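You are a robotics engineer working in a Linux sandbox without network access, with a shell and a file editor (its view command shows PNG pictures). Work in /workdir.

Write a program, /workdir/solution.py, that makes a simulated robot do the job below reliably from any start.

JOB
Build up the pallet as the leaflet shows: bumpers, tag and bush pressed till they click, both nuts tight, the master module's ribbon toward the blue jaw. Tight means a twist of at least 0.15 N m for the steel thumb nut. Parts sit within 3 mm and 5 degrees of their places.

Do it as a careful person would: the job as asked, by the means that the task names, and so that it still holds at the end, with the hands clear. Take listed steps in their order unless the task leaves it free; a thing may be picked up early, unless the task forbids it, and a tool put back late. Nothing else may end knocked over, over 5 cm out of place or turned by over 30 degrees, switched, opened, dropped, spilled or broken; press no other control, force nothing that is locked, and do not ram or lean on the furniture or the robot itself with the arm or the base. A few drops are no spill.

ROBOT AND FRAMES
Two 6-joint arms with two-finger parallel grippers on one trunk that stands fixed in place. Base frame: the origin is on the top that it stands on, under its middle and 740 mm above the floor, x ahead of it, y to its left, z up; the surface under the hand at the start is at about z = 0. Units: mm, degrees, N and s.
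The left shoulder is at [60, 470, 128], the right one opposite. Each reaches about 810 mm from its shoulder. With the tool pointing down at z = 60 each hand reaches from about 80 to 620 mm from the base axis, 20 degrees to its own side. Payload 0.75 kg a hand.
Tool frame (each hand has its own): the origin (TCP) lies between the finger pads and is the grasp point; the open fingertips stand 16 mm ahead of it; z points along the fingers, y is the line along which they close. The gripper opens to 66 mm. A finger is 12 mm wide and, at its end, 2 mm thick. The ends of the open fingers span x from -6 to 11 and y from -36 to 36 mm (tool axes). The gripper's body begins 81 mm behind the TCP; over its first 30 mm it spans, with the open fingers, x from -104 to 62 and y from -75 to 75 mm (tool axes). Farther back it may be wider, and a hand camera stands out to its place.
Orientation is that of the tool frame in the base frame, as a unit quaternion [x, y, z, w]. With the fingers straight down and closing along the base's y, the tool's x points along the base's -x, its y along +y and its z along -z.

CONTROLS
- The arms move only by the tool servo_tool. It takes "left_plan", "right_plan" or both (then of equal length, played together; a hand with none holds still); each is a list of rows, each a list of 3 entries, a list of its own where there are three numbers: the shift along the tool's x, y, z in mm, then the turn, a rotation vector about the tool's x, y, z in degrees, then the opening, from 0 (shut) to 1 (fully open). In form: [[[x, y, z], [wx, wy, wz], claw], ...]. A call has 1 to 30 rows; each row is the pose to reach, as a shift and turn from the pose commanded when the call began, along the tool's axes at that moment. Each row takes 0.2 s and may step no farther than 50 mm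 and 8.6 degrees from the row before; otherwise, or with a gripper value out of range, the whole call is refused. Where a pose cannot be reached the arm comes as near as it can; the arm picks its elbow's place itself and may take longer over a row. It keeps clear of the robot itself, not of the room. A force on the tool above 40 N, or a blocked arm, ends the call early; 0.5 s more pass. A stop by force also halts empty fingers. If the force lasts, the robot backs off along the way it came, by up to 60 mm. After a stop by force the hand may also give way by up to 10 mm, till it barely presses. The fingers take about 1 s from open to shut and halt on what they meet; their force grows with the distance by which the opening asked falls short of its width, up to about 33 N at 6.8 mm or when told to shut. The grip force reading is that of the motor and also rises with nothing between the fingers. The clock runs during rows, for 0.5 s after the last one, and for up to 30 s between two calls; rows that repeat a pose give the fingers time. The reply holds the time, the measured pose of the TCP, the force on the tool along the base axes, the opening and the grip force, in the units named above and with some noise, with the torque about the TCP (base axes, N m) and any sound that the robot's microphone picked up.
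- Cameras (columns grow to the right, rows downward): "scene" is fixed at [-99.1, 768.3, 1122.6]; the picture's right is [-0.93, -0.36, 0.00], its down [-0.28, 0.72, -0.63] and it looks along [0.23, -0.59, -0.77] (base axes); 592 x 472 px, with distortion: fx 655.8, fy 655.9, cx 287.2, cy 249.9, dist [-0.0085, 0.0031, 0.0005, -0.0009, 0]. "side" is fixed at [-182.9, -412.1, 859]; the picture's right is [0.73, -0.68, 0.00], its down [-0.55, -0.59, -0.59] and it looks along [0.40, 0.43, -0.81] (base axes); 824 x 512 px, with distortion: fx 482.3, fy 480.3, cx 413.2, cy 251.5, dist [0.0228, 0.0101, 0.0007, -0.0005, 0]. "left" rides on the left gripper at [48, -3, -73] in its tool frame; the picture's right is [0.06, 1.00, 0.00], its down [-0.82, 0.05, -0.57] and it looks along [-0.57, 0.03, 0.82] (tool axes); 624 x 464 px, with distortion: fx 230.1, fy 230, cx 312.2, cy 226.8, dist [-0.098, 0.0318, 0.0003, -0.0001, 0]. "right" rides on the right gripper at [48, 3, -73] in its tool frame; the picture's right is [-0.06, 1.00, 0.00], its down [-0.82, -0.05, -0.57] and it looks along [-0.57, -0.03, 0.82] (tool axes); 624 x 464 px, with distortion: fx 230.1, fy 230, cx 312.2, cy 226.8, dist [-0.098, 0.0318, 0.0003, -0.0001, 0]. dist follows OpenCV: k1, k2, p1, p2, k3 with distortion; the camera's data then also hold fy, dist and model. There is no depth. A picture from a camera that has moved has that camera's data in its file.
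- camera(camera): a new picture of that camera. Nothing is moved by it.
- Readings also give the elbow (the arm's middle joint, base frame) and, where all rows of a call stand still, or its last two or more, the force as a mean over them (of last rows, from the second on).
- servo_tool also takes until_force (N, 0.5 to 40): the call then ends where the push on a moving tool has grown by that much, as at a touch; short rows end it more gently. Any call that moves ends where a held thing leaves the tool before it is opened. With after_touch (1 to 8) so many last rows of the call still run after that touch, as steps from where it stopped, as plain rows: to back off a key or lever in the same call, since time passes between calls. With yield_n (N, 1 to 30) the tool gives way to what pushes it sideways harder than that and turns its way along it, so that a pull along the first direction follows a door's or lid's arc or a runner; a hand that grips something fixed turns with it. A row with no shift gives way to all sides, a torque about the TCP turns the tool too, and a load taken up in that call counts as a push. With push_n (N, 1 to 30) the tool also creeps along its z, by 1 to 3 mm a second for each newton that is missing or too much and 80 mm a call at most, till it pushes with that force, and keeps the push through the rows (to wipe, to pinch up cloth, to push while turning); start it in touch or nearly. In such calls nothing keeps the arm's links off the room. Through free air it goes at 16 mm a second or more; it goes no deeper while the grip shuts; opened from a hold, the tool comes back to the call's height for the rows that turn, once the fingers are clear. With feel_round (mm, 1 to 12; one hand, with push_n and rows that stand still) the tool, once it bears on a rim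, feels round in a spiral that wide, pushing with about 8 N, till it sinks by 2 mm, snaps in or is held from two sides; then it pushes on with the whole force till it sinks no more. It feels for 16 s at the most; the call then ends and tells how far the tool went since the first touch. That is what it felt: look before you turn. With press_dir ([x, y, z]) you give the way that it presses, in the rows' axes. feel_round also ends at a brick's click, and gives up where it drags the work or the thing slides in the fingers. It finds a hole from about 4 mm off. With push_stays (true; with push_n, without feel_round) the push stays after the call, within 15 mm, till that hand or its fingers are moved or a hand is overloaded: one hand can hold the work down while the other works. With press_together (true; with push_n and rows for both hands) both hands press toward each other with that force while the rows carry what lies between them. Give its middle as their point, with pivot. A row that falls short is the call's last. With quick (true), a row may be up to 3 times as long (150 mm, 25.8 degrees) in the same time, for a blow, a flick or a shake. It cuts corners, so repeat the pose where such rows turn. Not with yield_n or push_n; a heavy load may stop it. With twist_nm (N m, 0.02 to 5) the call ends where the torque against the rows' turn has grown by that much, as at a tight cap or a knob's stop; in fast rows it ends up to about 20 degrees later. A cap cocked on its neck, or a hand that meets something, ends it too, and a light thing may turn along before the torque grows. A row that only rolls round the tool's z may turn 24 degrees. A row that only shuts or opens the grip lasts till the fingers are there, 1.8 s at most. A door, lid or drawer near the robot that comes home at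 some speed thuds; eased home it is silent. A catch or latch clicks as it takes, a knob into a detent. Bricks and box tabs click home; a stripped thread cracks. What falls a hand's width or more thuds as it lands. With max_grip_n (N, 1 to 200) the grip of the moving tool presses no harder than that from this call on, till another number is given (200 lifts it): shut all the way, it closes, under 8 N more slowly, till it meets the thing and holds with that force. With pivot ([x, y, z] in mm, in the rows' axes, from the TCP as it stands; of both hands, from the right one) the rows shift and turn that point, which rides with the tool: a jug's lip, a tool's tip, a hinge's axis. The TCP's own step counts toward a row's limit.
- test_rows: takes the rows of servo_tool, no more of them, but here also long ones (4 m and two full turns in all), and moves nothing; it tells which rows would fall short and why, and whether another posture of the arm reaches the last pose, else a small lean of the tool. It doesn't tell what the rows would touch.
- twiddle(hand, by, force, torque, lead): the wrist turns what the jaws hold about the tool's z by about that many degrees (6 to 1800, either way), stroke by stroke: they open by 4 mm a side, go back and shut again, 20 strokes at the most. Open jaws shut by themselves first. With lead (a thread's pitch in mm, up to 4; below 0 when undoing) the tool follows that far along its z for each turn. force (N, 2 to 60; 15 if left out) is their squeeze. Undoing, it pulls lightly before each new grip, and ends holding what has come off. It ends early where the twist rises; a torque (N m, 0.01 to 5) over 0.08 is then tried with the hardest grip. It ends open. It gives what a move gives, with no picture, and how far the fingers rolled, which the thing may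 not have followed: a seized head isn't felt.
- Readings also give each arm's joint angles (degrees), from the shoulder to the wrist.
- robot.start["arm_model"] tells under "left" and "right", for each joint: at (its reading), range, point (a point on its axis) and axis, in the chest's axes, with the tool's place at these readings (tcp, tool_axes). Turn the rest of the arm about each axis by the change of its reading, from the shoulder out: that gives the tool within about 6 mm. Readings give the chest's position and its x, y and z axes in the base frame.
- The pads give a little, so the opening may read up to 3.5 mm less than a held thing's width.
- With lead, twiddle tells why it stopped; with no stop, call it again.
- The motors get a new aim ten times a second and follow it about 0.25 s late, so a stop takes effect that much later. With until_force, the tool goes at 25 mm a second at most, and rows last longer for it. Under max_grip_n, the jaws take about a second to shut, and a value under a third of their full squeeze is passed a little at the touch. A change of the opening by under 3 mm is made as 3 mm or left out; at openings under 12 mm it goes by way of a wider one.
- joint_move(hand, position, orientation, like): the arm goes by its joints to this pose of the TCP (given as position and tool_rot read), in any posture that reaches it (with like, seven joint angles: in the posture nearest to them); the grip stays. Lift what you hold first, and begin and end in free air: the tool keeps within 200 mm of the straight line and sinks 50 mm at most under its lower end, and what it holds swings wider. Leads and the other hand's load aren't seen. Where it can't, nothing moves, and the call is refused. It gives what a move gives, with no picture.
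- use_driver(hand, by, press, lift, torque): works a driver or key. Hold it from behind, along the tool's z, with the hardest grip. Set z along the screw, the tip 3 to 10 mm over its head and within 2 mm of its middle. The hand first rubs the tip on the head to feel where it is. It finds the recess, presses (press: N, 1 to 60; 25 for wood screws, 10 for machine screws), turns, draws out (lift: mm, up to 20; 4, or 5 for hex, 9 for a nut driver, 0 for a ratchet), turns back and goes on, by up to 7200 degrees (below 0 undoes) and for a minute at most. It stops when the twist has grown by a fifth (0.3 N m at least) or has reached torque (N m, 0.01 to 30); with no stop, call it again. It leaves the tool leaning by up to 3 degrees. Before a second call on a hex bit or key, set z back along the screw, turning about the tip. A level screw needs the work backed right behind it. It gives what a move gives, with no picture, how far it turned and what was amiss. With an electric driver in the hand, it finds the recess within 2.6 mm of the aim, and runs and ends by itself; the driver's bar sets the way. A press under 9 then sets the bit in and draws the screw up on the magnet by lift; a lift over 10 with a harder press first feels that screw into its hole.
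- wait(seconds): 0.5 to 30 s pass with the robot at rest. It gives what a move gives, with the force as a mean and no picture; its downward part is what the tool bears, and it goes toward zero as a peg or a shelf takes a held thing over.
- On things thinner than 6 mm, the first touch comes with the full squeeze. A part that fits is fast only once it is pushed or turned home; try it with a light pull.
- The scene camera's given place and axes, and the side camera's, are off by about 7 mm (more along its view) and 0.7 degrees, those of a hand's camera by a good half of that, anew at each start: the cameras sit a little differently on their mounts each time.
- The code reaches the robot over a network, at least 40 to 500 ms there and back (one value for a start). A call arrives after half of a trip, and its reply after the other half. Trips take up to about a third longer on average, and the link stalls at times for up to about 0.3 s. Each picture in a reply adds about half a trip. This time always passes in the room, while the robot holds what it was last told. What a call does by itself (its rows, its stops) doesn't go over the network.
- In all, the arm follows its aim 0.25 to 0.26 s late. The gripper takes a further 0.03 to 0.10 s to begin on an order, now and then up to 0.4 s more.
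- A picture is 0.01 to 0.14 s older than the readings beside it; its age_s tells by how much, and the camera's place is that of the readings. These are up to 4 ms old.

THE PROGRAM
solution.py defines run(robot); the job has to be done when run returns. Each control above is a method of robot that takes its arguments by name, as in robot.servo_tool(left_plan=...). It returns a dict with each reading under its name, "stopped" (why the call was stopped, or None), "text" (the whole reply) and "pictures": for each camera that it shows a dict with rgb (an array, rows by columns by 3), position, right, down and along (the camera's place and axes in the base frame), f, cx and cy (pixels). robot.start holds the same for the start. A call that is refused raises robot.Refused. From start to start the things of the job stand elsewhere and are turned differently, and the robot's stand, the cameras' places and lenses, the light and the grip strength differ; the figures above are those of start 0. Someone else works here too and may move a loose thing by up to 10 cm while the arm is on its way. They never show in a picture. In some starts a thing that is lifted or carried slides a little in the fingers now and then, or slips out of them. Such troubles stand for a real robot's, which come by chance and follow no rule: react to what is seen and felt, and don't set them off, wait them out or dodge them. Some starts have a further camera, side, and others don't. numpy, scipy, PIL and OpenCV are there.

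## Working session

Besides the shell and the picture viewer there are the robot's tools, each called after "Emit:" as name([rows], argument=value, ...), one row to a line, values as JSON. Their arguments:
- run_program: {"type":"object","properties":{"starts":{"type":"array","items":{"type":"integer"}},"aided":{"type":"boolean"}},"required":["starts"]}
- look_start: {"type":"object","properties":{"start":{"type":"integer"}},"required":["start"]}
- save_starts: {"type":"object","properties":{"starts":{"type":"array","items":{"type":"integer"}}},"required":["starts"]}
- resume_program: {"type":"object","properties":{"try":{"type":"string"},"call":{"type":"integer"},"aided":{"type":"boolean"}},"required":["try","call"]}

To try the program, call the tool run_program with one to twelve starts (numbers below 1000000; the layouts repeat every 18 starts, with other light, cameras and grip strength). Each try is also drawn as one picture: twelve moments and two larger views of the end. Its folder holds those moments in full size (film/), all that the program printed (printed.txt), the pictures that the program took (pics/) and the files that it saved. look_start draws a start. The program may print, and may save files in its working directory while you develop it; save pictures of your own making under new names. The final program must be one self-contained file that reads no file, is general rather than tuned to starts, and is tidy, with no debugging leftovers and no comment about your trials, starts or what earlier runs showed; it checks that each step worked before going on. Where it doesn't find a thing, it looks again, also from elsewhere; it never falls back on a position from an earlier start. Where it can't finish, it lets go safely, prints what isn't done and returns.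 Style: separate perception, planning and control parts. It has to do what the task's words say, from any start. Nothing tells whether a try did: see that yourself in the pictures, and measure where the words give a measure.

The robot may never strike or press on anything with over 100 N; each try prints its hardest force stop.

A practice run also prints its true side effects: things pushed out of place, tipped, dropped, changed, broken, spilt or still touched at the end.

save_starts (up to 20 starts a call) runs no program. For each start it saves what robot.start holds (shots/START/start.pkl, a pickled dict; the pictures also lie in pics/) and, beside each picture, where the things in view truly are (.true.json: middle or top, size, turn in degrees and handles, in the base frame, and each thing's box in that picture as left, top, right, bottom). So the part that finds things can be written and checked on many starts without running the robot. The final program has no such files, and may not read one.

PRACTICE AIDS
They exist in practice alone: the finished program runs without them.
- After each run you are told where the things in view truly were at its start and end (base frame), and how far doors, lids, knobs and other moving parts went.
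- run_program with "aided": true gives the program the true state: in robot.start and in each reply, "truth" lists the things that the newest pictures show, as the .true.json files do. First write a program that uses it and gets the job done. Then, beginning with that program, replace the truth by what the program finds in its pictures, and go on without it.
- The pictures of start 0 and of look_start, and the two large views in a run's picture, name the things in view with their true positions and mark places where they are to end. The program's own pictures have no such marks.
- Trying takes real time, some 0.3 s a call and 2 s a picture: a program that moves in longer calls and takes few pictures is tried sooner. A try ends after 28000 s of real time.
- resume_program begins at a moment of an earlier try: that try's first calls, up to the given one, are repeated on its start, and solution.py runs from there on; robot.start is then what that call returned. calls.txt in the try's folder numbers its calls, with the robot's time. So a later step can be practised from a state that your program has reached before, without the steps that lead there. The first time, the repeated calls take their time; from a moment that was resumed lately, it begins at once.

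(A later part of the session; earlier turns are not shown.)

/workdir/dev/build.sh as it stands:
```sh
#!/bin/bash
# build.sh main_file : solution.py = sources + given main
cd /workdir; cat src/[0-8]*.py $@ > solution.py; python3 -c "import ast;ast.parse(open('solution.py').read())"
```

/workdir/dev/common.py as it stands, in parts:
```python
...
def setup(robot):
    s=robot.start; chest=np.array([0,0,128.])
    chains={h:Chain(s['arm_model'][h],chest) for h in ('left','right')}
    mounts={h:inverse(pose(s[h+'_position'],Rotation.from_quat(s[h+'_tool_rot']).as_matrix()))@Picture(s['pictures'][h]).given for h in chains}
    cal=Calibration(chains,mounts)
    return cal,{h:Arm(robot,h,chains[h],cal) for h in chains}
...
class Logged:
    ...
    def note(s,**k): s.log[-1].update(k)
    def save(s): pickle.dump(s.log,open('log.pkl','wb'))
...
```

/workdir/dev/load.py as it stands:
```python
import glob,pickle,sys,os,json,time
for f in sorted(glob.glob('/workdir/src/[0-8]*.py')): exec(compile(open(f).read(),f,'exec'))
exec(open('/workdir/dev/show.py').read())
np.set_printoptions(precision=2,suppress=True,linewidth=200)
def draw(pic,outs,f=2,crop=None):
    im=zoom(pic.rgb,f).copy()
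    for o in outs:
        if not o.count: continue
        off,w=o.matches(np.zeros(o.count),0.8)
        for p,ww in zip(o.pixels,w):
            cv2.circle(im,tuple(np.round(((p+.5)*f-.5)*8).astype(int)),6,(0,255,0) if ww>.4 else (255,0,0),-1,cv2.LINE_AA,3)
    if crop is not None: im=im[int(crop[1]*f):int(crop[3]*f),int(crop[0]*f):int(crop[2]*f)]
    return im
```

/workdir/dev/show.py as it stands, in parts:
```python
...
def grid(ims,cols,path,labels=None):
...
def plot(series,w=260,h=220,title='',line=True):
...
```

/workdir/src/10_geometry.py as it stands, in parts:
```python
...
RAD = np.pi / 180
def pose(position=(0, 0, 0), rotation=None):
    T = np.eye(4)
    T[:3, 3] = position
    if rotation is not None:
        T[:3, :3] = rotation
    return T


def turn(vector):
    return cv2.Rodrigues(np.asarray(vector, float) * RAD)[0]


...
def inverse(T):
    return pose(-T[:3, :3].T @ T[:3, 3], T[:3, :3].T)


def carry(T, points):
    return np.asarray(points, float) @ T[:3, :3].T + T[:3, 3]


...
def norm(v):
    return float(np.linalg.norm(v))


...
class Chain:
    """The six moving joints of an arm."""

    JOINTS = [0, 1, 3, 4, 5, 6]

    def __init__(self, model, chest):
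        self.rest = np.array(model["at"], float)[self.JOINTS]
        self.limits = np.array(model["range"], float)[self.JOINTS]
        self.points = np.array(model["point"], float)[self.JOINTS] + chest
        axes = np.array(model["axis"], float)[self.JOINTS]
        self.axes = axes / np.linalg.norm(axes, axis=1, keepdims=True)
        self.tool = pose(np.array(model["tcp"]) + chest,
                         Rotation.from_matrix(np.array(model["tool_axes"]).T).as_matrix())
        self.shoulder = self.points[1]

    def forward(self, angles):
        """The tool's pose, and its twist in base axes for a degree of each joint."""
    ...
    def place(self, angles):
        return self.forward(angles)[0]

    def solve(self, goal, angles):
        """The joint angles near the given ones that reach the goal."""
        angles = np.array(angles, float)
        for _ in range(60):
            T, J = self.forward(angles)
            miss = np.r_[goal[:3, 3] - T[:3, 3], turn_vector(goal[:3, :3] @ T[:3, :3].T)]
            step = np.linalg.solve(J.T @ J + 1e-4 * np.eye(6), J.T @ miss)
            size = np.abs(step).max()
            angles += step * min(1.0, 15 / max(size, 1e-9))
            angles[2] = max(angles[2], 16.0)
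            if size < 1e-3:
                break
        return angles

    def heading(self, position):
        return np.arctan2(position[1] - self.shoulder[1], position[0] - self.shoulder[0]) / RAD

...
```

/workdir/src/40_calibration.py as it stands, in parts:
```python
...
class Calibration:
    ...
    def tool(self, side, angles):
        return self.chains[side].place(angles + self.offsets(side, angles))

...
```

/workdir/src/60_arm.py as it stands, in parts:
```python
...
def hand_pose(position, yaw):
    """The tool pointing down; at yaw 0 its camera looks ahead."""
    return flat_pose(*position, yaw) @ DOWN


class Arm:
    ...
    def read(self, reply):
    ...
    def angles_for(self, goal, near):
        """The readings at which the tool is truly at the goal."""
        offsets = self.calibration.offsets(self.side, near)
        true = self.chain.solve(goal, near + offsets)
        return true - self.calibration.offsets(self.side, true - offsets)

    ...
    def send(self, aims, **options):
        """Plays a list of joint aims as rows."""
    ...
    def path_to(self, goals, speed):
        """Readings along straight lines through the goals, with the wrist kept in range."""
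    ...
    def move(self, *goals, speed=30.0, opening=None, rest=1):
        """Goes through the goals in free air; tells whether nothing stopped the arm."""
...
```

```bash
cd /workdir; cat > /tmp/a.py <<'E'
exec(open('dev/load.py').read())
L=pickle.load(open('runs/008_start0/log.pkl','rb'))
s=pickle.load(open('shots/0/start.pkl','rb')); ch=Chain(s['arm_model']['left'],np.array([0,0,128.]))
X=[];Y=[]
for i,e in enumerate(L[:65]):
    if 'q' in e:
        r=e['reply']; J=ch.forward(e['q'])[1]; tau=J[:3].T@np.array(r['left_wrist_force'])/RAD/1000+J[3:].T@np.array(r['left_torque'])
        X.append(e['q']-e['aim']); Y.append(tau)
X=np.array(X);Y=np.array(Y)
ims=[]
for j in range(6):
    p=np.polyfit(X[:,j],Y[:,j],1); print(j,p,np.std(Y[:,j]-np.polyval(p,X[:,j]))); ims.append(plot([(X[:,j],Y[:,j])],400,330,f'joint {j}',False))
grid(ims,3,'/tmp/z.png')
E
python3 /tmp/a.py | cut -c1-900
```

```text
0 [ 0.39 -0.04] 0.2908944845667488
1 [3.08 0.68] 2.3461927348023215
2 [ 3.42 -0.74] 1.284504863404228
3 [0.27 0.09] 0.11526883212278692
4 [ 1.68 -0.33] 0.9357519116652717
5 [ 0.04 -0.  ] 0.024622088115020938
```

View /tmp/z.png

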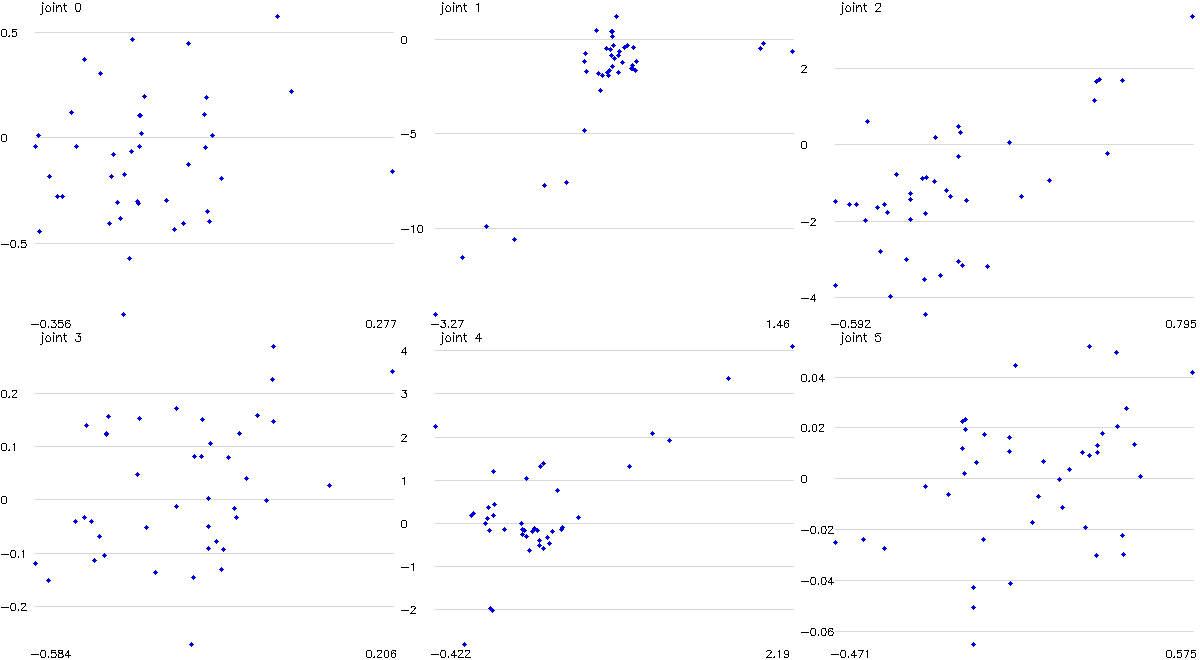

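```bash
cd /workdir; cat > dev/exp9.py <<'E'
def run(robot):
    robot=Logged(robot)
    try: main(robot)
    finally: robot.save()
def main(robot):
    cal,arms=setup(robot); A=arms['left']
    G=hand_pose((300,60,100),-30); A.move(pose((0,0,40))@G); q=A.angles_for(G,A.angles); up=A.angles_for(pose((3,0,25))@G,q)
    def go(tag,aims,**k):
        robot.tag=tag; A.send(aims,**k); robot.note(q=A.angles,aim=A.aim); print(tag,A.angles-A.aim,A.tool[:3,3]-A.chain.place(A.aim)[:3,3],A.force)
    go('first',[q,q])
    for k in range(8): go('zero',[q])
    for k in range(8): go('tiny',[q+(0,0.01*(-1)**k,0,0,0,0)])
    for k in range(6): A.send([up,up]); go('repeat',[q,q])
    for k in range(6): A.send([up,up]); go('offset',[q+(0,0,0,0,.05*k,0)]*2)
    for k in range(6): A.send([up,up]); go('slow',[up+(q-up)*s for s in (.3,.6,.8,.9,1,1)])
    for k in range(4): A.send([up,up]); go('long',[q]*6)
    for k in range(4): A.send([up,up]); go('until',[q]*2,until_force=39)
    for k in range(4): A.send([up,up]); go('quick',[q]*2,quick=True)
E
dev/build.sh dev/common.py dev/exp9.py
```

```text
(no output)
```

Emit:
run_program(starts=[0])

```text
start 0: the program ran to its end; ended at 89 s after 78 calls; force stops 0; side effects: none; picture: runs/009_start0/film.png
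truly, at the start (base frame, mm): switch target middle [201.0, -188.0, 10.0], turned 17.0 degrees; spacer pillar middle [269.0, 376.0, 14.0], turned -70.0 degrees; spacer pillar middle [249.0, -346.0, 14.0], turned -73.0 degrees; nest plate middle [352.0, 331.0, 13.0], turned -70.0 degrees; nest insert middle [269.0, -183.0, 11.0], turned -73.0 degrees; jaw block middle [290.0, -249.0, 15.0], turned -73.0 degrees; master module middle [310.0, -313.0, 18.0], turned 107.0 degrees; lens sleeve middle [313.0, 254.0, 16.0], turned -70.0 degrees; corner bumper middle [208.0, 354.0, 11.0], turned -70.0 degrees; corner bumper middle [187.0, -365.0, 11.0], turned -73.0 degrees; corner bumper middle [228.0, 299.0, 11.0], turned -70.0 degrees; corner bumper middle [170.0, -309.0, 11.0], turned -73.0 degrees; steel thumb nut middle [289.0, 320.0, 12.0], turned -70.0 degrees; steel thumb nut middle [232.0, -288.0, 12.0], turned -73.0 degrees; data tag middle [249.0, 241.0, 11.0], turned -70.0 degrees; sleeve bush middle [152.0, -250.0, 11.0], turned -73.0 degrees
truly, at the end (base frame, mm): switch target middle [201.0, -188.0, 10.0], turned 17.0 degrees; spacer pillar middle [269.0, 376.0, 14.0], turned -70.0 degrees; spacer pillar middle [249.0, -346.0, 14.0], turned -73.0 degrees; nest plate middle [352.0, 331.0, 13.0], turned -70.0 degrees; nest insert middle [269.0, -183.0, 11.0], turned -73.0 degrees; jaw block middle [290.0, -249.0, 15.0], turned -73.0 degrees; master module middle [310.0, -313.0, 18.0], turned 107.0 degrees; lens sleeve middle [313.0, 254.0, 16.0], turned -70.0 degrees; corner bumper middle [208.0, 354.0, 11.0], turned -70.0 degrees; corner bumper middle [187.0, -365.0, 11.0], turned -73.0 degrees; corner bumper middle [228.0, 299.0, 11.0], turned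 -70.0 degrees; corner bumper middle [170.0, -309.0, 11.0], turned -73.0 degrees; steel thumb nut middle [289.0, 320.0, 12.0], turned -70.0 degrees; steel thumb nut middle [232.0, -288.0, 12.0], turned -73.0 degrees; data tag middle [249.0, 241.0, 11.0], turned -70.0 degrees; sleeve bush middle [152.0, -250.0, 11.0], turned -73.0 degrees
 5.28] [-1.3 -0.3  1.6]
tiny [ 0.02 -0.58 -0.04 -0.11  0.12  0.  ] [0.2  0.1  5.02] [ 0.7 -1.1  1.2]
repeat [-0.12 -0.58 -0.65 -0.1   0.52 -0.22] [ 1.9  -0.59  8.1 ] [ 3.2 -2.7  3.4]
repeat [-0.14 -0.58 -0.22 -0.11  0.25 -0.22] [1.51 0.39 5.9 ] [ 3.  -3.5  2.5]
repeat [-0.24 -0.6  -0.13 -0.14  0.07 -0.32] [2.5  0.7  5.69] [ 1.4 -3.3  2.7]
repeat [-0.25 -0.6  -0.03 -0.14  0.15 -0.32] [2.1  1.39 5.09] [ 2.4 -4.4  2.8]
repeat [-0.26 -0.6  -0.45 -0.12  0.58 -0.33] [2.39 1.01 7.28] [ 2.8 -3.8  2.8]
repeat [-0.13 -0.59 -1.15 -0.07  1.06 -0.22] [ 2.1  -0.99 10.79] [ 2.3 -3.   3.4]
offset [-0.07 -0.41 -1.34 -0.14  0.68 -0.19] [ 2.99 -2.98 10.32] [ 1.1 -1.5  3.6]
offset [ 0.01 -0.37 -1.39 -0.11  0.7  -0.1 ] [ 2.39 -3.47 10.21] [ 0.8 -1.4  3.1]
offset [-0.03 -0.34 -0.6  -0.11  0.38 -0.12] [ 1.38 -1.1   5.9 ] [ 3.1 -4.2  3.2]
offset [-0.15 -0.34 -0.49 -0.11  0.41 -0.23] [ 1.96 -0.05  5.3 ] [ 2.4 -4.1  2.5]
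offset [-0.23 -0.36 -0.2  -0.14  0.29 -0.32] [2.06 1.1  3.99] [ 4.2 -5.5  2.2]
offset [-0.13 -0.39 -0.07 -0.14  0.42 -0.22] [0.86 1.62 3.6 ] [ 3.1 -5.7  1.4]
slow [-0.08 -0.4  -0.41 -0.16  0.23 -0.14] [ 1.7  -0.52  5.4 ] [ 2.2 -4.3  2.9]
slow [-0.1  -0.39 -0.32 -0.11  0.15 -0.15] [ 1.61 -0.4   4.9 ] [ 2.7 -3.4  2.8]
slow [-0.16 -0.42  0.17 -0.12 -0.14 -0.23] [1.4  0.98 2.59] [ 2.6 -4.3  2.4]
slow [-0.16 -0.45 -0.22 -0.12  0.12 -0.23] [1.9  0.2  4.81] [ 3.3 -3.8  2.6]
slow [-0.14 -0.41 -0.34 -0.14  0.07 -0.22] [ 2.2  -0.5   5.18] [ 1.7 -3.7  2.4]
slow [-0.16 -0.41 -0.2  -0.1   0.07 -0.19] [1.92 0.08 4.39] [ 3.1 -4.2  2. ]
long [-0.16 -0.43 -0.73 -0.11  0.39 -0.23] [ 2.6  -1.11  7.28] [ 1.2 -1.2  2. ]
long [-0.1  -0.43 -1.11 -0.15  0.58 -0.2 ] [ 2.81 -2.23  9.19] [ 0.7 -1.7  2.9]
long [-0.22 -0.38 -0.5  -0.12  0.35 -0.26] [ 2.61 -0.01  5.7 ] [ 1.4 -3.2  2.1]
long [ 0.04 -0.39 -0.22 -0.15  0.03 -0.03] [ 0.7  -0.91  4.4 ] [ 2.2 -3.5  2.9]
until [ 0.02 -0.35 -0.43 -0.12  0.23 -0.04] [ 0.89 -1.1   5.11] [ 2.1 -4.   2.5]
until [-0.09 -0.37 -0.76 -0.14  0.25 -0.09] [ 2.48 -1.88  6.99] [ 1.8 -3.   2.9]
until [-0.23 -0.37 -0.41 -0.1  -0.01 -0.22] [ 3.01 -0.7   5.19] [ 2.1 -2.7  2.4]
until [-0.1  -0.31 -0.72 -0.13  0.34 -0.21] [ 2.3  -1.37  6.31] [ 2.  -2.5  4. ]
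quick [-0.16 -0.34 -0.62 -0.15  0.26 -0.23] [ 2.69 -0.89  6.  ] [ 3.3 -3.3  3.7]
quick [-0.2  -0.35 -0.42 -0.14  0.56 -0.25] [1.9  0.91 5.  ] [ 3.6 -4.9  2.6]
quick [ 0.05 -0.35 -0.52 -0.11  0.45 -0.03] [ 0.5 -0.9  5.5] [ 2.8 -4.   2.9]
quick [ 0.05 -0.38 -0.7  -0.15  0.64 -0.03] [ 0.71 -1.02  6.71] [ 3.2 -3.4  2.6]
```

```bash
cd /workdir; head -18 runs/009_start0/printed.txt; cat > /tmp/a.py <<'E'
exec(open('dev/load.py').read())
L=pickle.load(open('runs/009_start0/log.pkl','rb'))
s=pickle.load(open('shots/0/start.pkl','rb')); ch=Chain(s['arm_model']['left'],np.array([0,0,128.]))
for e in L[16:44]:
    r=e['reply']; print(e['tag'],r['time'],r['left_joint angles'],r['left_position'],r['right_joint angles'],r['right_position'])
q=L[20]['q']; print(np.linalg.inv(ch.forward(q)[1])[:,:3].T)
E
python3 /tmp/a.py
```

```text
first [ 0.13 -0.85 -0.39 -0.12  0.23  0.06] [ 0.1  -1.52  9.01] [ 0.5 -2.4  2.8]
zero [ 0.13 -0.84 -0.33 -0.12  0.19  0.06] [ 0.09 -1.4   8.72] [ 0.4 -2.5  3.4]
zero [ 0.13 -0.77 -0.31 -0.12  0.17  0.06] [-0.   -1.41  8.  ] [-0.8  1.9  2.6]
zero [ 0.14 -0.74 -0.3  -0.15  0.18  0.07] [-0.01 -1.3   7.7 ] [-1.2  0.4  1.7]
zero [ 0.14 -0.73 -0.28 -0.15  0.17  0.07] [-0.   -1.21  7.5 ] [-0.8  1.   1.8]
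zero [ 0.14 -0.73 -0.24 -0.15  0.13  0.07] [-0.02 -1.18  7.3 ] [0.6 1.6 2.5]
zero [ 0.12 -0.69 -0.27 -0.12  0.16  0.06] [-0.02 -1.18  7.08] [-1.7  0.9  1.4]
zero [ 0.12 -0.68 -0.25 -0.12  0.15  0.06] [-0.02 -1.09  6.89] [-0.7  1.3  1.1]
zero [ 0.12 -0.68 -0.21 -0.12  0.16  0.06] [-0.11 -0.91  6.7 ] [-1.   1.1  1.9]
tiny [ 0.11 -0.69 -0.2  -0.11  0.16  0.1 ] [-0.09 -0.82  6.68] [-0.4  1.4  1.2]
tiny [ 0.11 -0.65 -0.19 -0.11  0.15  0.1 ] [-0.1  -0.81  6.33] [-2.6  4.  -0.6]
tiny [ 0.1  -0.66 -0.19 -0.09  0.14  0.09] [-0.08 -0.81  6.39] [ 0.  -1.7  3. ]
tiny [ 0.1  -0.64 -0.19 -0.12  0.17  0.1 ] [-0.08 -0.69  6.22] [ 0.6 -0.3  1.9]
tiny [ 0.09 -0.65 -0.1  -0.13  0.16  0.09] [-0.17 -0.33  5.88] [ 1.2 -5.3  2.3]
tiny [ 0.06 -0.58 -0.09 -0.11  0.16  0.08] [-0.09 -0.22  5.32] [ 1.3 -0.2  2.2]
tiny [ 0.02 -0.61 -0.05 -0.11  0.12  0.01] [ 0.2  -0.    5.28] [-1.3 -0.3  1.6]
tiny [ 0.02 -0.58 -0.04 -0.11  0.12  0.  ] [0.2  0.1  5.02] [ 0.7 -1.1  1.2]
repeat [-0.12 -0.58 -0.65 -0.1   0.52 -0.22] [ 1.9  -0.59  8.1 ] [ 3.2 -2.7  3.4]
tiny 15.4 [59.7, 25.2, 0.0, 78.2, -0.1, 76.2, 29.6] [300.2, 60.0, 105.2] [36.9, -8.3, 0.0, 89.2, 0.1, 99.7, 36.9] [307.8, -283.8, 281.5]
tiny 16.3 [59.7, 25.2, 0.0, 78.2, -0.1, 76.2, 29.6] [300.2, 60.1, 105.1] [36.9, -8.3, 0.0, 89.2, 0.1, 99.7, 36.9] [307.8, -283.8, 281.5]
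tiny 17.3 [59.4, 25.2, 0.0, 75.2, -0.1, 80.3, 29.3] [301.8, 62.0, 120.6] [36.9, -8.3, 0.0, 89.2, 0.1, 99.7, 36.9] [307.8, -283.8, 281.5]
repeat 18.3 [59.5, 25.2, 0.0, 77.6, -0.1, 76.6, 29.4] [301.9, 59.4, 108.1] [36.9, -8.3, 0.0, 89.2, 0.1, 99.7, 36.9] [307.8, -283.8, 281.5]
repeat 19.3 [59.5, 25.2, 0.0, 75.1, -0.1, 80.3, 29.4] [301.2, 61.0, 121.0] [36.9, -8.3, 0.0, 89.2, 0.1, 99.7, 36.9] [307.8, -283.8, 281.5]
repeat 20.3 [59.5, 25.2, 0.0, 78.0, -0.1, 76.3, 29.4] [301.5, 60.4, 105.9] [36.9, -8.3, 0.0, 89.2, 0.1, 99.7, 36.9] [307.8, -283.8, 281.5]
repeat 21.3 [59.4, 25.2, 0.0, 75.4, -0.1, 80.1, 29.3] [301.5, 62.4, 119.0] [36.9, -8.3, 0.0, 89.2, 0.1, 99.7, 36.9] [307.8, -283.8, 281.5]
repeat 22.4 [59.4, 25.2, 0.0, 78.1, -0.1, 76.1, 29.3] [302.5, 60.7, 105.7] [36.9, -8.3, 0.0, 89.2, 0.1, 99.7, 36.9] [307.8, -283.8, 281.5]
repeat 23.4 [59.4, 25.2, 0.0, 75.5, -0.1, 80.1, 29.3] [301.7, 62.7, 118.6] [36.9, -8.3, 0.0, 89.2, 0.1, 99.7, 36.9] [307.8, -283.8, 281.5]
repeat 24.4 [59.4, 25.2, 0.0, 78.2, -0.1, 76.2, 29.3] [302.1, 61.4, 105.1] [36.9, -8.3, 0.0, 89.2, 0.1, 99.7, 36.9] [307.8, -283.8, 281.6]
repeat 25.5 [59.4, 25.2, 0.0, 75.2, -0.1, 80.3, 29.3] [302.2, 62.2, 120.1] [36.9, -8.3, 0.0, 89.2, 0.1, 99.7, 36.9] [307.8, -283.8, 281.6]
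repeat 26.5 [59.4, 25.2, 0.0, 77.8, -0.1, 76.6, 29.3] [302.4, 61.0, 107.3] [36.9, -8.3, 0.0, 89.2, 0.1, 99.7, 36.9] [307.8, -283.8, 281.6]
repeat 27.6 [59.4, 25.2, 0.0, 74.9, -0.1, 80.7, 29.3] [301.9, 62.1, 121.9] [36.9, -8.3, 0.0, 89.2, 0.1, 99.7, 36.9] [307.8, -283.8, 281.6]
repeat 28.6 [59.5, 25.2, 0.0, 77.1, -0.1, 77.1, 29.4] [302.1, 59.0, 110.8] [36.9, -8.3, 0.0, 89.2, 0.1, 99.7, 36.9] [307.8, -283.8, 281.6]
repeat 29.6 [59.5, 25.2, 0.0, 74.9, -0.1, 80.6, 29.4] [300.9, 61.4, 121.7] [36.9, -8.3, 0.0, 89.2, 0.1, 99.7, 36.9] [307.8, -283.8, 281.6]
offset 30.6 [59.6, 25.3, 0.0, 76.9, -0.1, 76.8, 29.4] [303.0, 57.0, 110.3] [36.9, -8.3, 0.0, 89.2, 0.1, 99.7, 36.9] [307.8, -283.8, 281.6]
offset 31.6 [59.5, 25.4, 0.0, 74.5, -0.1, 80.4, 29.4] [302.2, 59.0, 122.6] [36.9, -8.3, 0.0, 89.2, 0.1, 99.7, 36.9] [307.8, -283.8, 281.6]
offset 32.6 [59.7, 25.4, 0.0, 76.8, -0.1, 76.8, 29.5] [302.3, 56.7, 110.2] [36.9, -8.3, 0.0, 89.2, 0.1, 99.7, 36.9] [307.7, -283.8, 281.6]
offset 33.6 [59.6, 25.4, 0.0, 74.5, -0.1, 80.6, 29.5] [301.3, 59.3, 121.9] [36.9, -8.3, 0.0, 89.2, 0.1, 99.7, 36.9] [307.7, -283.8, 281.7]
offset 34.6 [59.6, 25.4, 0.0, 77.6, -0.1, 76.5, 29.5] [301.2, 59.2, 105.9] [36.9, -8.3, 0.0, 89.2, 0.1, 99.7, 36.9] [307.7, -283.8, 281.7]
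offset 35.7 [59.5, 25.4, 0.0, 75.0, -0.1, 80.5, 29.4] [301.1, 61.5, 119.2] [36.9, -8.3, 0.0, 89.2, 0.1, 99.7, 36.9] [307.7, -283.8, 281.7]
offset 36.7 [59.5, 25.4, 0.0, 77.7, -0.1, 76.6, 29.4] [301.7, 60.4, 105.3] [36.9, -8.3, 0.0, 89.2, 0.1, 99.7, 36.9] [307.7, -283.8, 281.7]
offset 37.8 [59.4, 25.4, 0.0, 75.0, -0.1, 80.6, 29.3] [301.9, 62.1, 119.2] [36.9, -8.4, 0.0, 89.2, 0.1, 99.7, 36.9] [307.7, -283.8, 281.7]
offset 38.8 [59.4, 25.4, 0.0, 78.0, -0.1, 76.5, 29.3] [301.7, 61.7, 104.0] [36.9, -8.4, 0.0, 89.2, 0.1, 99.7, 36.9] [307.7, -283.8, 281.7]
offset 39.8 [59.4, 25.4, 0.0, 75.2, -0.1, 80.4, 29.3] [301.7, 62.5, 118.4] [36.9, -8.4, 0.0, 89.2, 0.1, 99.7, 36.9] [307.7, -283.8, 281.7]
offset 40.8 [59.5, 25.4, 0.0, 78.1, -0.1, 76.7, 29.4] [300.4, 62.4, 103.6] [36.9, -8.4, 0.0, 89.2, 0.1, 99.7, 36.9] [307.7, -283.8, 281.7]
offset 41.9 [59.5, 25.4, 0.0, 75.2, -0.1, 80.5, 29.4] [300.5, 62.1, 118.4] [36.9, -8.4, 0.0, 89.2, 0.1, 99.7, 36.9] [307.7, -283.8, 281.7]
slow 43.7 [59.6, 25.4, 0.0, 77.8, -0.1, 76.3, 29.5] [301.7, 59.5, 105.4] [36.8, -8.4, 0.0, 89.2, 0.1, 99.7, 36.9] [307.7, -283.8, 281.8]Traceback (most recent call last):
  File "/tmp/a.py", line 6, in <module>
    q=L[20]['q']; print(np.linalg.inv(ch.forward(q)[1])[:,:3].T)
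      ~~~~~^^^^^
KeyError: 'q'
```

```bash
cd /workdir; cat > dev/exp10.py <<'E'
def run(robot):
    robot=Logged(robot)
    try: main(robot)
    finally: robot.save()
def main(robot):
    cal,arms=setup(robot)
    for h,G in (('left',hand_pose((300,0,200),-30)),('right',hand_pose((250,-200,120),40))):
        A=arms[h]; A.move(pose((0,0,40))@G); A.move(G)
        for j,step,n in ((4,.15,7),(3,.15,6),(5,.2,5),(0,.12,6),(2,.25,7),(1,.35,9)):
            robot.tag=f'{h}{j}'
            for s in [1]*(n//2+2)+[-1]*n+[1]*n:
                A.send([A.aim+s*step*np.eye(6)[j]]); robot.note(q=A.angles,aim=A.aim)
E
dev/build.sh dev/common.py dev/exp10.py
```

```text
(no output)
```

Emit:
run_program(starts=[0,5])

```text
start 0: the program crashed; ended at 0 s after 1 calls; force stops 0; side effects: none; picture: runs/010_start0/film.png
truly, at the start (base frame, mm): switch target middle [201.0, -188.0, 10.0], turned 17.0 degrees; spacer pillar middle [269.0, 376.0, 14.0], turned -70.0 degrees; spacer pillar middle [249.0, -346.0, 14.0], turned -73.0 degrees; nest plate middle [352.0, 331.0, 13.0], turned -70.0 degrees; nest insert middle [269.0, -183.0, 11.0], turned -73.0 degrees; jaw block middle [290.0, -249.0, 15.0], turned -73.0 degrees; master module middle [310.0, -313.0, 18.0], turned 107.0 degrees; lens sleeve middle [313.0, 254.0, 16.0], turned -70.0 degrees; corner bumper middle [208.0, 354.0, 11.0], turned -70.0 degrees; corner bumper middle [187.0, -365.0, 11.0], turned -73.0 degrees; corner bumper middle [228.0, 299.0, 11.0], turned -70.0 degrees; corner bumper middle [170.0, -309.0, 11.0], turned -73.0 degrees; steel thumb nut middle [289.0, 320.0, 12.0], turned -70.0 degrees; steel thumb nut middle [232.0, -288.0, 12.0], turned -73.0 degrees; data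 tag middle [249.0, 241.0, 11.0], turned -70.0 degrees; sleeve bush middle [152.0, -250.0, 11.0], turned -73.0 degrees
truly, at the end (base frame, mm): switch target middle [201.0, -188.0, 10.0], turned 17.0 degrees; spacer pillar middle [269.0, 376.0, 14.0], turned -70.0 degrees; spacer pillar middle [249.0, -346.0, 14.0], turned -73.0 degrees; nest plate middle [352.0, 331.0, 13.0], turned -70.0 degrees; nest insert middle [269.0, -183.0, 11.0], turned -73.0 degrees; jaw block middle [290.0, -249.0, 15.0], turned -73.0 degrees; master module middle [310.0, -313.0, 18.0], turned 107.0 degrees; lens sleeve middle [313.0, 254.0, 16.0], turned -70.0 degrees; corner bumper middle [208.0, 354.0, 11.0], turned -70.0 degrees; corner bumper middle [187.0, -365.0, 11.0], turned -73.0 degrees; corner bumper middle [228.0, 299.0, 11.0], turned -70.0 degrees; corner bumper middle [170.0, -309.0, 11.0], turned -73.0 degrees; steel thumb nut middle [289.0, 320.0, 12.0], turned -70.0 degrees; steel thumb nut middle [232.0, -288.0, 12.0], turned -73.0 degrees; data tag middle [249.0, 241.0, 11.0], turned -70.0 degrees; sleeve bush middle [152.0, -250.0, 11.0], turned -73.0 degrees
Traceback (most recent call last):
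  File "solution.py", line 824, in run
    try: main(robot)
         ~~~~^^^^^^^
  File "solution.py", line 829, in main
    A=arms[h]; A.move(pose((0,0,40))@G); A.move(G)
               ~~~~~~^^^^^^^^^^^^^^^^^^
  File "solution.py", line 740, in move
    done = self.send(aims + aims[-1:] * rest)
  File "solution.py", line 692, in send
    reply = self.read(self.robot.servo_tool(**{self.side + "_plan": rows}, **options))
                      ~~~~~~~~~~~~~~~~~~~~~^^^^^^^^^^^^^^^^^^^^^^^^^^^^^^^^^^^^^^^^^^
  File "solution.py", line 795, in g
    r=f(**k); s.log.append(dict(call=n,args=k,reply=r,tag=s.tag)); return r
Refused: row 6 steps farther than a row can; nothing moved

start 5: the program crashed; ended at 0 s after 1 calls; force stops 0; side effects: none; picture: runs/010_start5/film.png
truly, at the start (base frame, mm): switch target middle [260.0, -208.0, 10.0], turned 23.0 degrees; spacer pillar middle [267.0, 385.0, 14.0], turned -92.0 degrees; spacer pillar middle [324.0, -360.0, 14.0], turned -67.0 degrees; nest plate middle [327.0, 312.0, 13.0], turned -92.0 degrees; nest insert middle [328.0, -196.0, 11.0], turned -67.0 degrees; jaw block middle [355.0, -261.0, 15.0], turned -67.0 degrees; master module middle [381.0, -322.0, 18.0], turned 113.0 degrees; lens sleeve middle [262.0, 255.0, 16.0], turned -92.0 degrees; corner bumper middle [202.0, 387.0, 11.0], turned -92.0 degrees; corner bumper middle [264.0, -386.0, 11.0], turned -67.0 degrees; corner bumper middle [200.0, 329.0, 11.0], turned -92.0 degrees; corner bumper middle [242.0, -332.0, 11.0], turned -67.0 degrees; steel thumb nut middle [265.0, 325.0, 12.0], turned -92.0 degrees; steel thumb nut middle [301.0, -305.0, 12.0], turned -67.0 degrees; data tag middle [197.0, 267.0, 11.0], turned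 -92.0 degrees; sleeve bush middle [218.0, -275.0, 11.0], turned -67.0 degrees
truly, at the end (base frame, mm): switch target middle [260.0, -208.0, 10.0], turned 23.0 degrees; spacer pillar middle [267.0, 385.0, 14.0], turned -92.0 degrees; spacer pillar middle [324.0, -360.0, 14.0], turned -67.0 degrees; nest plate middle [327.0, 312.0, 13.0], turned -92.0 degrees; nest insert middle [328.0, -196.0, 11.0], turned -67.0 degrees; jaw block middle [355.0, -261.0, 15.0], turned -67.0 degrees; master module middle [381.0, -322.0, 18.0], turned 113.0 degrees; lens sleeve middle [262.0, 255.0, 16.0], turned -92.0 degrees; corner bumper middle [202.0, 387.0, 11.0], turned -92.0 degrees; corner bumper middle [264.0, -386.0, 11.0], turned -67.0 degrees; corner bumper middle [200.0, 329.0, 11.0], turned -92.0 degrees; corner bumper middle [242.0, -332.0, 11.0], turned -67.0 degrees; steel thumb nut middle [265.0, 325.0, 12.0], turned -92.0 degrees; steel thumb nut middle [301.0, -305.0, 12.0], turned -67.0 degrees; data tag middle [197.0, 267.0, 11.0], turned -92.0 degrees; sleeve bush middle [218.0, -275.0, 11.0], turned -67.0 degrees
Traceback (most recent call last):
  File "solution.py", line 824, in run
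    try: main(robot)
         ~~~~^^^^^^^
  File "solution.py", line 829, in main
    A=arms[h]; A.move(pose((0,0,40))@G); A.move(G)
               ~~~~~~^^^^^^^^^^^^^^^^^^
  File "solution.py", line 740, in move
    done = self.send(aims + aims[-1:] * rest)
  File "solution.py", line 692, in send
    reply = self.read(self.robot.servo_tool(**{self.side + "_plan": rows}, **options))
                      ~~~~~~~~~~~~~~~~~~~~~^^^^^^^^^^^^^^^^^^^^^^^^^^^^^^^^^^^^^^^^^^
  File "solution.py", line 795, in g
    r=f(**k); s.log.append(dict(call=n,args=k,reply=r,tag=s.tag)); return r
Refused: row 7 steps farther than a row can; nothing moved
```

```bash
cd /workdir; cat > /tmp/a.py <<'E'
exec(open('dev/load.py').read())
ims=[]
for st in (0,5):
  L=pickle.load(open(f'runs/010_start{st}/log.pkl','rb'))
  for h in ('left','right'):
    for j in range(6):
        E=[e for e in L if e['tag']==f'{h}{j}' and 'q' in e]; a=np.array([e['aim'] for e in E]); q=np.array([e['q'] for e in E])
        ims.append(plot([(a[:,j]-a[0,j],q[:,j]-a[0,j])]+[(a[:,j]-a[0,j],q[:,k]-q[0,k]) for k in (2,4) if k!=j],310,260,f'{st} {h} j{j}'))
grid(ims,6,'/tmp/z.png')
E
python3 /tmp/a.py
```

```text
Traceback (most recent call last):
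  File "/tmp/a.py", line 8, in <module>
    ims.append(plot([(a[:,j]-a[0,j],q[:,j]-a[0,j])]+[(a[:,j]-a[0,j],q[:,k]-q[0,k]) for k in (2,4) if k!=j],310,260,f'{st} {h} j{j}'))
                      ~^^^^^
IndexError: too many indices for array: array is 1-dimensional, but 2 were indexed
```

View /tmp/z.png

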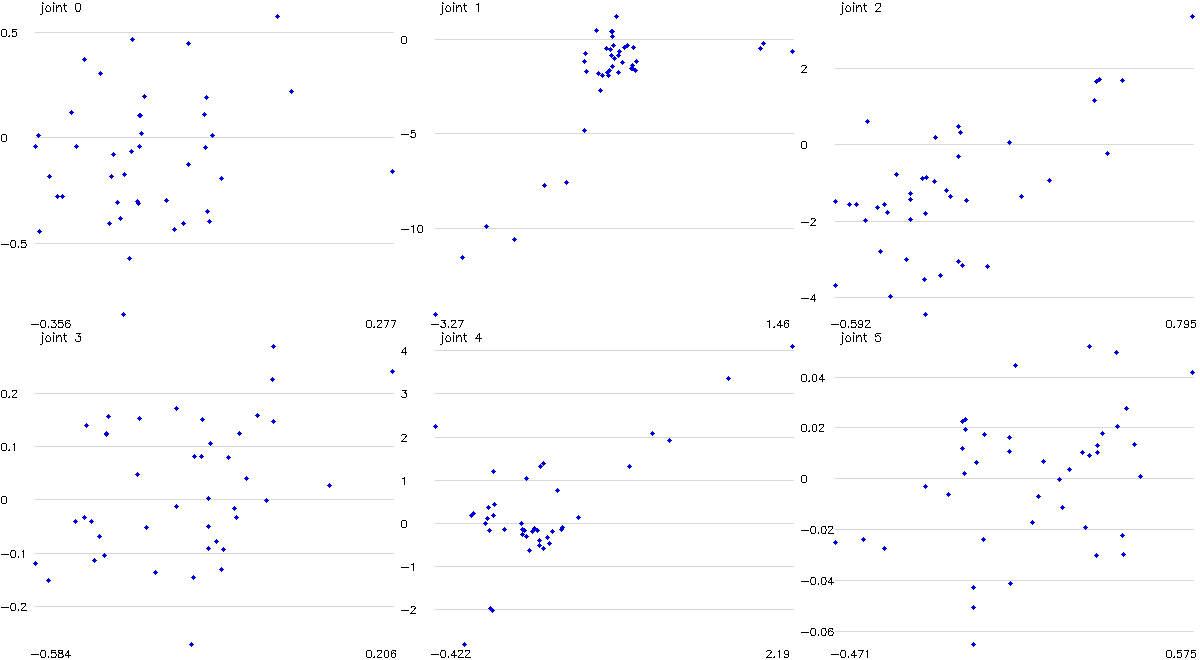

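```bash
cd /workdir; cat > /tmp/a.py <<'E'
exec(open('dev/load.py').read())
L=pickle.load(open('runs/010_start0/log.pkl','rb'))
s=pickle.load(open('shots/0/start.pkl','rb'))
class R:
    start=s
    def servo_tool(self,**k):
        r=np.array([a+b for a,b,c in k['left_plan']]); print(r); raise SystemExit
exec(open('dev/common.py').read())
cal,arms=setup(R()); A=arms['left']; G=hand_pose((300,0,240),-30); print(np.array(A.path_to([G],30))); A.move(G)
E
python3 /tmp/a.py
```

```text
[[ 56.3   32.87  43.9    0.09 103.9   50.11]
 [ 58.02  35.27  38.56   0.09 106.7   45.81]
 [ 59.7   38.55  31.47   0.08 110.34  41.52]
 [ 61.35  44.61  18.83   0.06 116.76  37.22]
 [ 62.95  59.88  16.     0.04 496.13  32.93]]
[[   0.72   -1.69   -4.9     0.5    -0.36    0.38]
 [  10.57  -14.39  -10.79    0.61   -0.49    6.43]
 [  20.46  -27.05  -16.63    0.7    -0.61   12.45]
 [  30.4   -39.67  -22.4     0.79   -0.74   18.43]
 [  40.45  -52.12  -27.96    0.85   -0.86   24.37]
 [ 130.18  108.49 -158.12  -58.74   50.98   21.51]
 [  72.92   -4.08 -358.13 -117.31  102.98    7.73]
 [ -43.82 -232.65 -266.51   94.78  -84.11   15.64]
 [ -39.1  -231.38   13.14   35.72  -32.1    27.4 ]
 [  73.3   -19.06   77.61  -23.25   20.86   29.5 ]
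 [  73.3   -19.06   77.61  -23.25   20.86   29.5 ]]
```

```bash
cd /workdir; cat > /tmp/a.py <<'E'
exec(open('dev/load.py').read())
s=pickle.load(open('shots/0/start.pkl','rb')); ch=Chain(s['arm_model']['left'],np.array([0,0,128.]))
print(ch.points,ch.axes,ch.rest,ch.limits,carry(inverse(ch.tool),ch.points))
w=carry(inverse(ch.tool),ch.points[4])
for e in (11,16,20,25,30,35,40,60,90,120,150,170,180):
    q=ch.rest.copy(); q[2]=e; print(e,norm(carry(ch.place(q),w)-ch.shoulder))
E
python3 /tmp/a.py
```

```text
[[ 60.  470.   80. ]
 [ 60.  470.  128. ]
 [179.3 302.6 354.5]
 [293.3 142.5 391.7]
 [350.3  62.5 410.4]
 [349.3  63.8 305.6]] [[ 0.    0.   -1.  ]
 [ 0.81  0.58  0.  ]
 [ 0.81  0.58  0.  ]
 [-0.57  0.8  -0.19]
 [ 0.81  0.58 -0.  ]
 [ 0.01 -0.01  1.  ]] [ 54.53  31.01  48.26   0.08 101.65  54.39] [[-175.  175.]
 [-104.   70.]
 [   2.  178.]
 [-175.  175.]
 [-105.  126.]
 [-175.  175.]] [[ 287.91  402.8   138.27]
 [ 288.37  403.38   90.27]
 [ 170.91  239.   -139.38]
 [  56.97   79.59 -179.61]
 [  -0.     -0.06 -199.82]
 [   0.     -0.04  -95.01]]
11 605.8935798528471
16 605.368490168208
20 604.1186799017535
25 601.5217426832764
30 597.779884533608
35 592.9002303717535
40 586.8920716879587
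60 551.8349509659795
90 468.2886378515791
120 352.8381402356037
150 213.36535769492212
170 111.7250880881733
180 59.533670924132586
```

```bash
cd /workdir; python3 - <<'E'
s=open('src/10_geometry.py').read()
s=s.replace('''        self.shoulder = self.points[1]
''','''        self.shoulder = self.points[1]
        self.wrist = carry(inverse(self.tool), self.points[4])
''')
s=s.replace('''    JOINTS = [0, 1, 3, 4, 5, 6]
''','''    JOINTS = [0, 1, 3, 4, 5, 6]
    REACH = 599.0       # from the shoulder to the wrist, with the elbow still a little bent
''')
s=s.replace('''    def solve(self, goal, angles):
        """The joint angles near the given ones that reach the goal."""
        angles = np.array(angles, float)
''','''    def slack(self, goal):
        """How much farther out the goal could lie."""
        offset = carry(goal, self.wrist) - self.shoulder
        return np.sqrt(max(self.REACH ** 2 - offset[2] ** 2, 0)) - norm(offset[:2])

    def solve(self, goal, angles):
        """The joint angles near the given ones that reach the goal, or come near it."""
        outward = turn((0, 0, self.heading(carry(goal, self.wrist))))[:, 0]
        goal = pose(outward * min(self.slack(goal), 0)) @ goal
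        angles = np.array(angles, float)
''')
s=s.replace("angles[2] = max(angles[2], 16.0)","angles[2] = max(angles[2], 20.0)")
open('src/10_geometry.py','w').write(s)
E
sed -i 's/hand_pose((300,0,200),-30)/hand_pose((300,0,100),-30)/' dev/exp10.py; dev/build.sh dev/common.py dev/exp10.py
```

```text
(no output)
```

Emit:
run_program(starts=[0,5], aided=true)

```text
start 0: the program ran to its end; ended at 188 s after 224 calls; force stops 0; side effects: none; picture: runs/011_start0/film.png
truly, at the start (base frame, mm): switch target middle [201.0, -188.0, 10.0], turned 17.0 degrees; spacer pillar middle [269.0, 376.0, 14.0], turned -70.0 degrees; spacer pillar middle [249.0, -346.0, 14.0], turned -73.0 degrees; nest plate middle [352.0, 331.0, 13.0], turned -70.0 degrees; nest insert middle [269.0, -183.0, 11.0], turned -73.0 degrees; jaw block middle [290.0, -249.0, 15.0], turned -73.0 degrees; master module middle [310.0, -313.0, 18.0], turned 107.0 degrees; lens sleeve middle [313.0, 254.0, 16.0], turned -70.0 degrees; corner bumper middle [208.0, 354.0, 11.0], turned -70.0 degrees; corner bumper middle [187.0, -365.0, 11.0], turned -73.0 degrees; corner bumper middle [228.0, 299.0, 11.0], turned -70.0 degrees; corner bumper middle [170.0, -309.0, 11.0], turned -73.0 degrees; steel thumb nut middle [289.0, 320.0, 12.0], turned -70.0 degrees; steel thumb nut middle [232.0, -288.0, 12.0], turned -73.0 degrees; data tag middle [249.0, 241.0, 11.0], turned -70.0 degrees; sleeve bush middle [152.0, -250.0, 11.0], turned -73.0 degrees
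truly, at the end (base frame, mm): switch target middle [201.0, -188.0, 10.0], turned 17.0 degrees; spacer pillar middle [269.0, 376.0, 14.0], turned -70.0 degrees; spacer pillar middle [249.0, -346.0, 14.0], turned -73.0 degrees; nest plate middle [352.0, 331.0, 13.0], turned -70.0 degrees; nest insert middle [269.0, -183.0, 11.0], turned -73.0 degrees; jaw block middle [290.0, -249.0, 15.0], turned -73.0 degrees; master module middle [310.0, -313.0, 18.0], turned 107.0 degrees; lens sleeve middle [313.0, 254.0, 16.0], turned -70.0 degrees; corner bumper middle [208.0, 354.0, 11.0], turned -70.0 degrees; corner bumper middle [187.0, -365.0, 11.0], turned -73.0 degrees; corner bumper middle [228.0, 299.0, 11.0], turned -70.0 degrees; corner bumper middle [170.0, -309.0, 11.0], turned -73.0 degrees; steel thumb nut middle [289.0, 320.0, 12.0], turned -70.0 degrees; steel thumb nut middle [232.0, -288.0, 12.0], turned -73.0 degrees; data tag middle [249.0, 241.0, 11.0], turned -70.0 degrees; sleeve bush middle [152.0, -250.0, 11.0], turned -73.0 degrees

start 5: the program ran to its end; ended at 180 s after 224 calls; force stops 0; side effects: none; picture: runs/011_start5/film.png
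truly, at the start (base frame, mm): switch target middle [260.0, -208.0, 10.0], turned 23.0 degrees; spacer pillar middle [267.0, 385.0, 14.0], turned -92.0 degrees; spacer pillar middle [324.0, -360.0, 14.0], turned -67.0 degrees; nest plate middle [327.0, 312.0, 13.0], turned -92.0 degrees; nest insert middle [328.0, -196.0, 11.0], turned -67.0 degrees; jaw block middle [355.0, -261.0, 15.0], turned -67.0 degrees; master module middle [381.0, -322.0, 18.0], turned 113.0 degrees; lens sleeve middle [262.0, 255.0, 16.0], turned -92.0 degrees; corner bumper middle [202.0, 387.0, 11.0], turned -92.0 degrees; corner bumper middle [264.0, -386.0, 11.0], turned -67.0 degrees; corner bumper middle [200.0, 329.0, 11.0], turned -92.0 degrees; corner bumper middle [242.0, -332.0, 11.0], turned -67.0 degrees; steel thumb nut middle [265.0, 325.0, 12.0], turned -92.0 degrees; steel thumb nut middle [301.0, -305.0, 12.0], turned -67.0 degrees; data tag middle [197.0, 267.0, 11.0], turned -92.0 degrees; sleeve bush middle [218.0, -275.0, 11.0], turned -67.0 degrees
truly, at the end (base frame, mm): switch target middle [260.0, -208.0, 10.0], turned 23.0 degrees; spacer pillar middle [267.0, 385.0, 14.0], turned -92.0 degrees; spacer pillar middle [324.0, -360.0, 14.0], turned -67.0 degrees; nest plate middle [327.0, 312.0, 13.0], turned -92.0 degrees; nest insert middle [328.0, -196.0, 11.0], turned -67.0 degrees; jaw block middle [355.0, -261.0, 15.0], turned -67.0 degrees; master module middle [381.0, -322.0, 18.0], turned 113.0 degrees; lens sleeve middle [262.0, 255.0, 16.0], turned -92.0 degrees; corner bumper middle [202.0, 387.0, 11.0], turned -92.0 degrees; corner bumper middle [264.0, -386.0, 11.0], turned -67.0 degrees; corner bumper middle [200.0, 329.0, 11.0], turned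 -92.0 degrees; corner bumper middle [242.0, -332.0, 11.0], turned -67.0 degrees; steel thumb nut middle [265.0, 325.0, 12.0], turned -92.0 degrees; steel thumb nut middle [301.0, -305.0, 12.0], turned -67.0 degrees; data tag middle [197.0, 267.0, 11.0], turned -92.0 degrees; sleeve bush middle [218.0, -275.0, 11.0], turned -67.0 degrees
```

```bash
cd /workdir; cat > /tmp/a.py <<'E'
exec(open('dev/load.py').read())
ims=[]
for st in (0,5):
  L=pickle.load(open(f'runs/011_start{st}/log.pkl','rb'))
  for h in ('left','right'):
    for j in range(6):
        E=[e for e in L if e['tag']==f'{h}{j}' and 'q' in e]; a=np.array([e['aim'] for e in E]); q=np.array([e['q'] for e in E])
        ims.append(plot([(a[:,j]-a[0,j],q[:,j]-a[0,j])]+[(a[:,j]-a[0,j],q[:,k]-q[0,k]) for k in (2,4) if k!=j],310,260,f'{st} {h} j{j}'))
grid(ims,6,'/tmp/z.png')
E
rm /tmp/z.png; python3 /tmp/a.py
```

```text
(no output)
```

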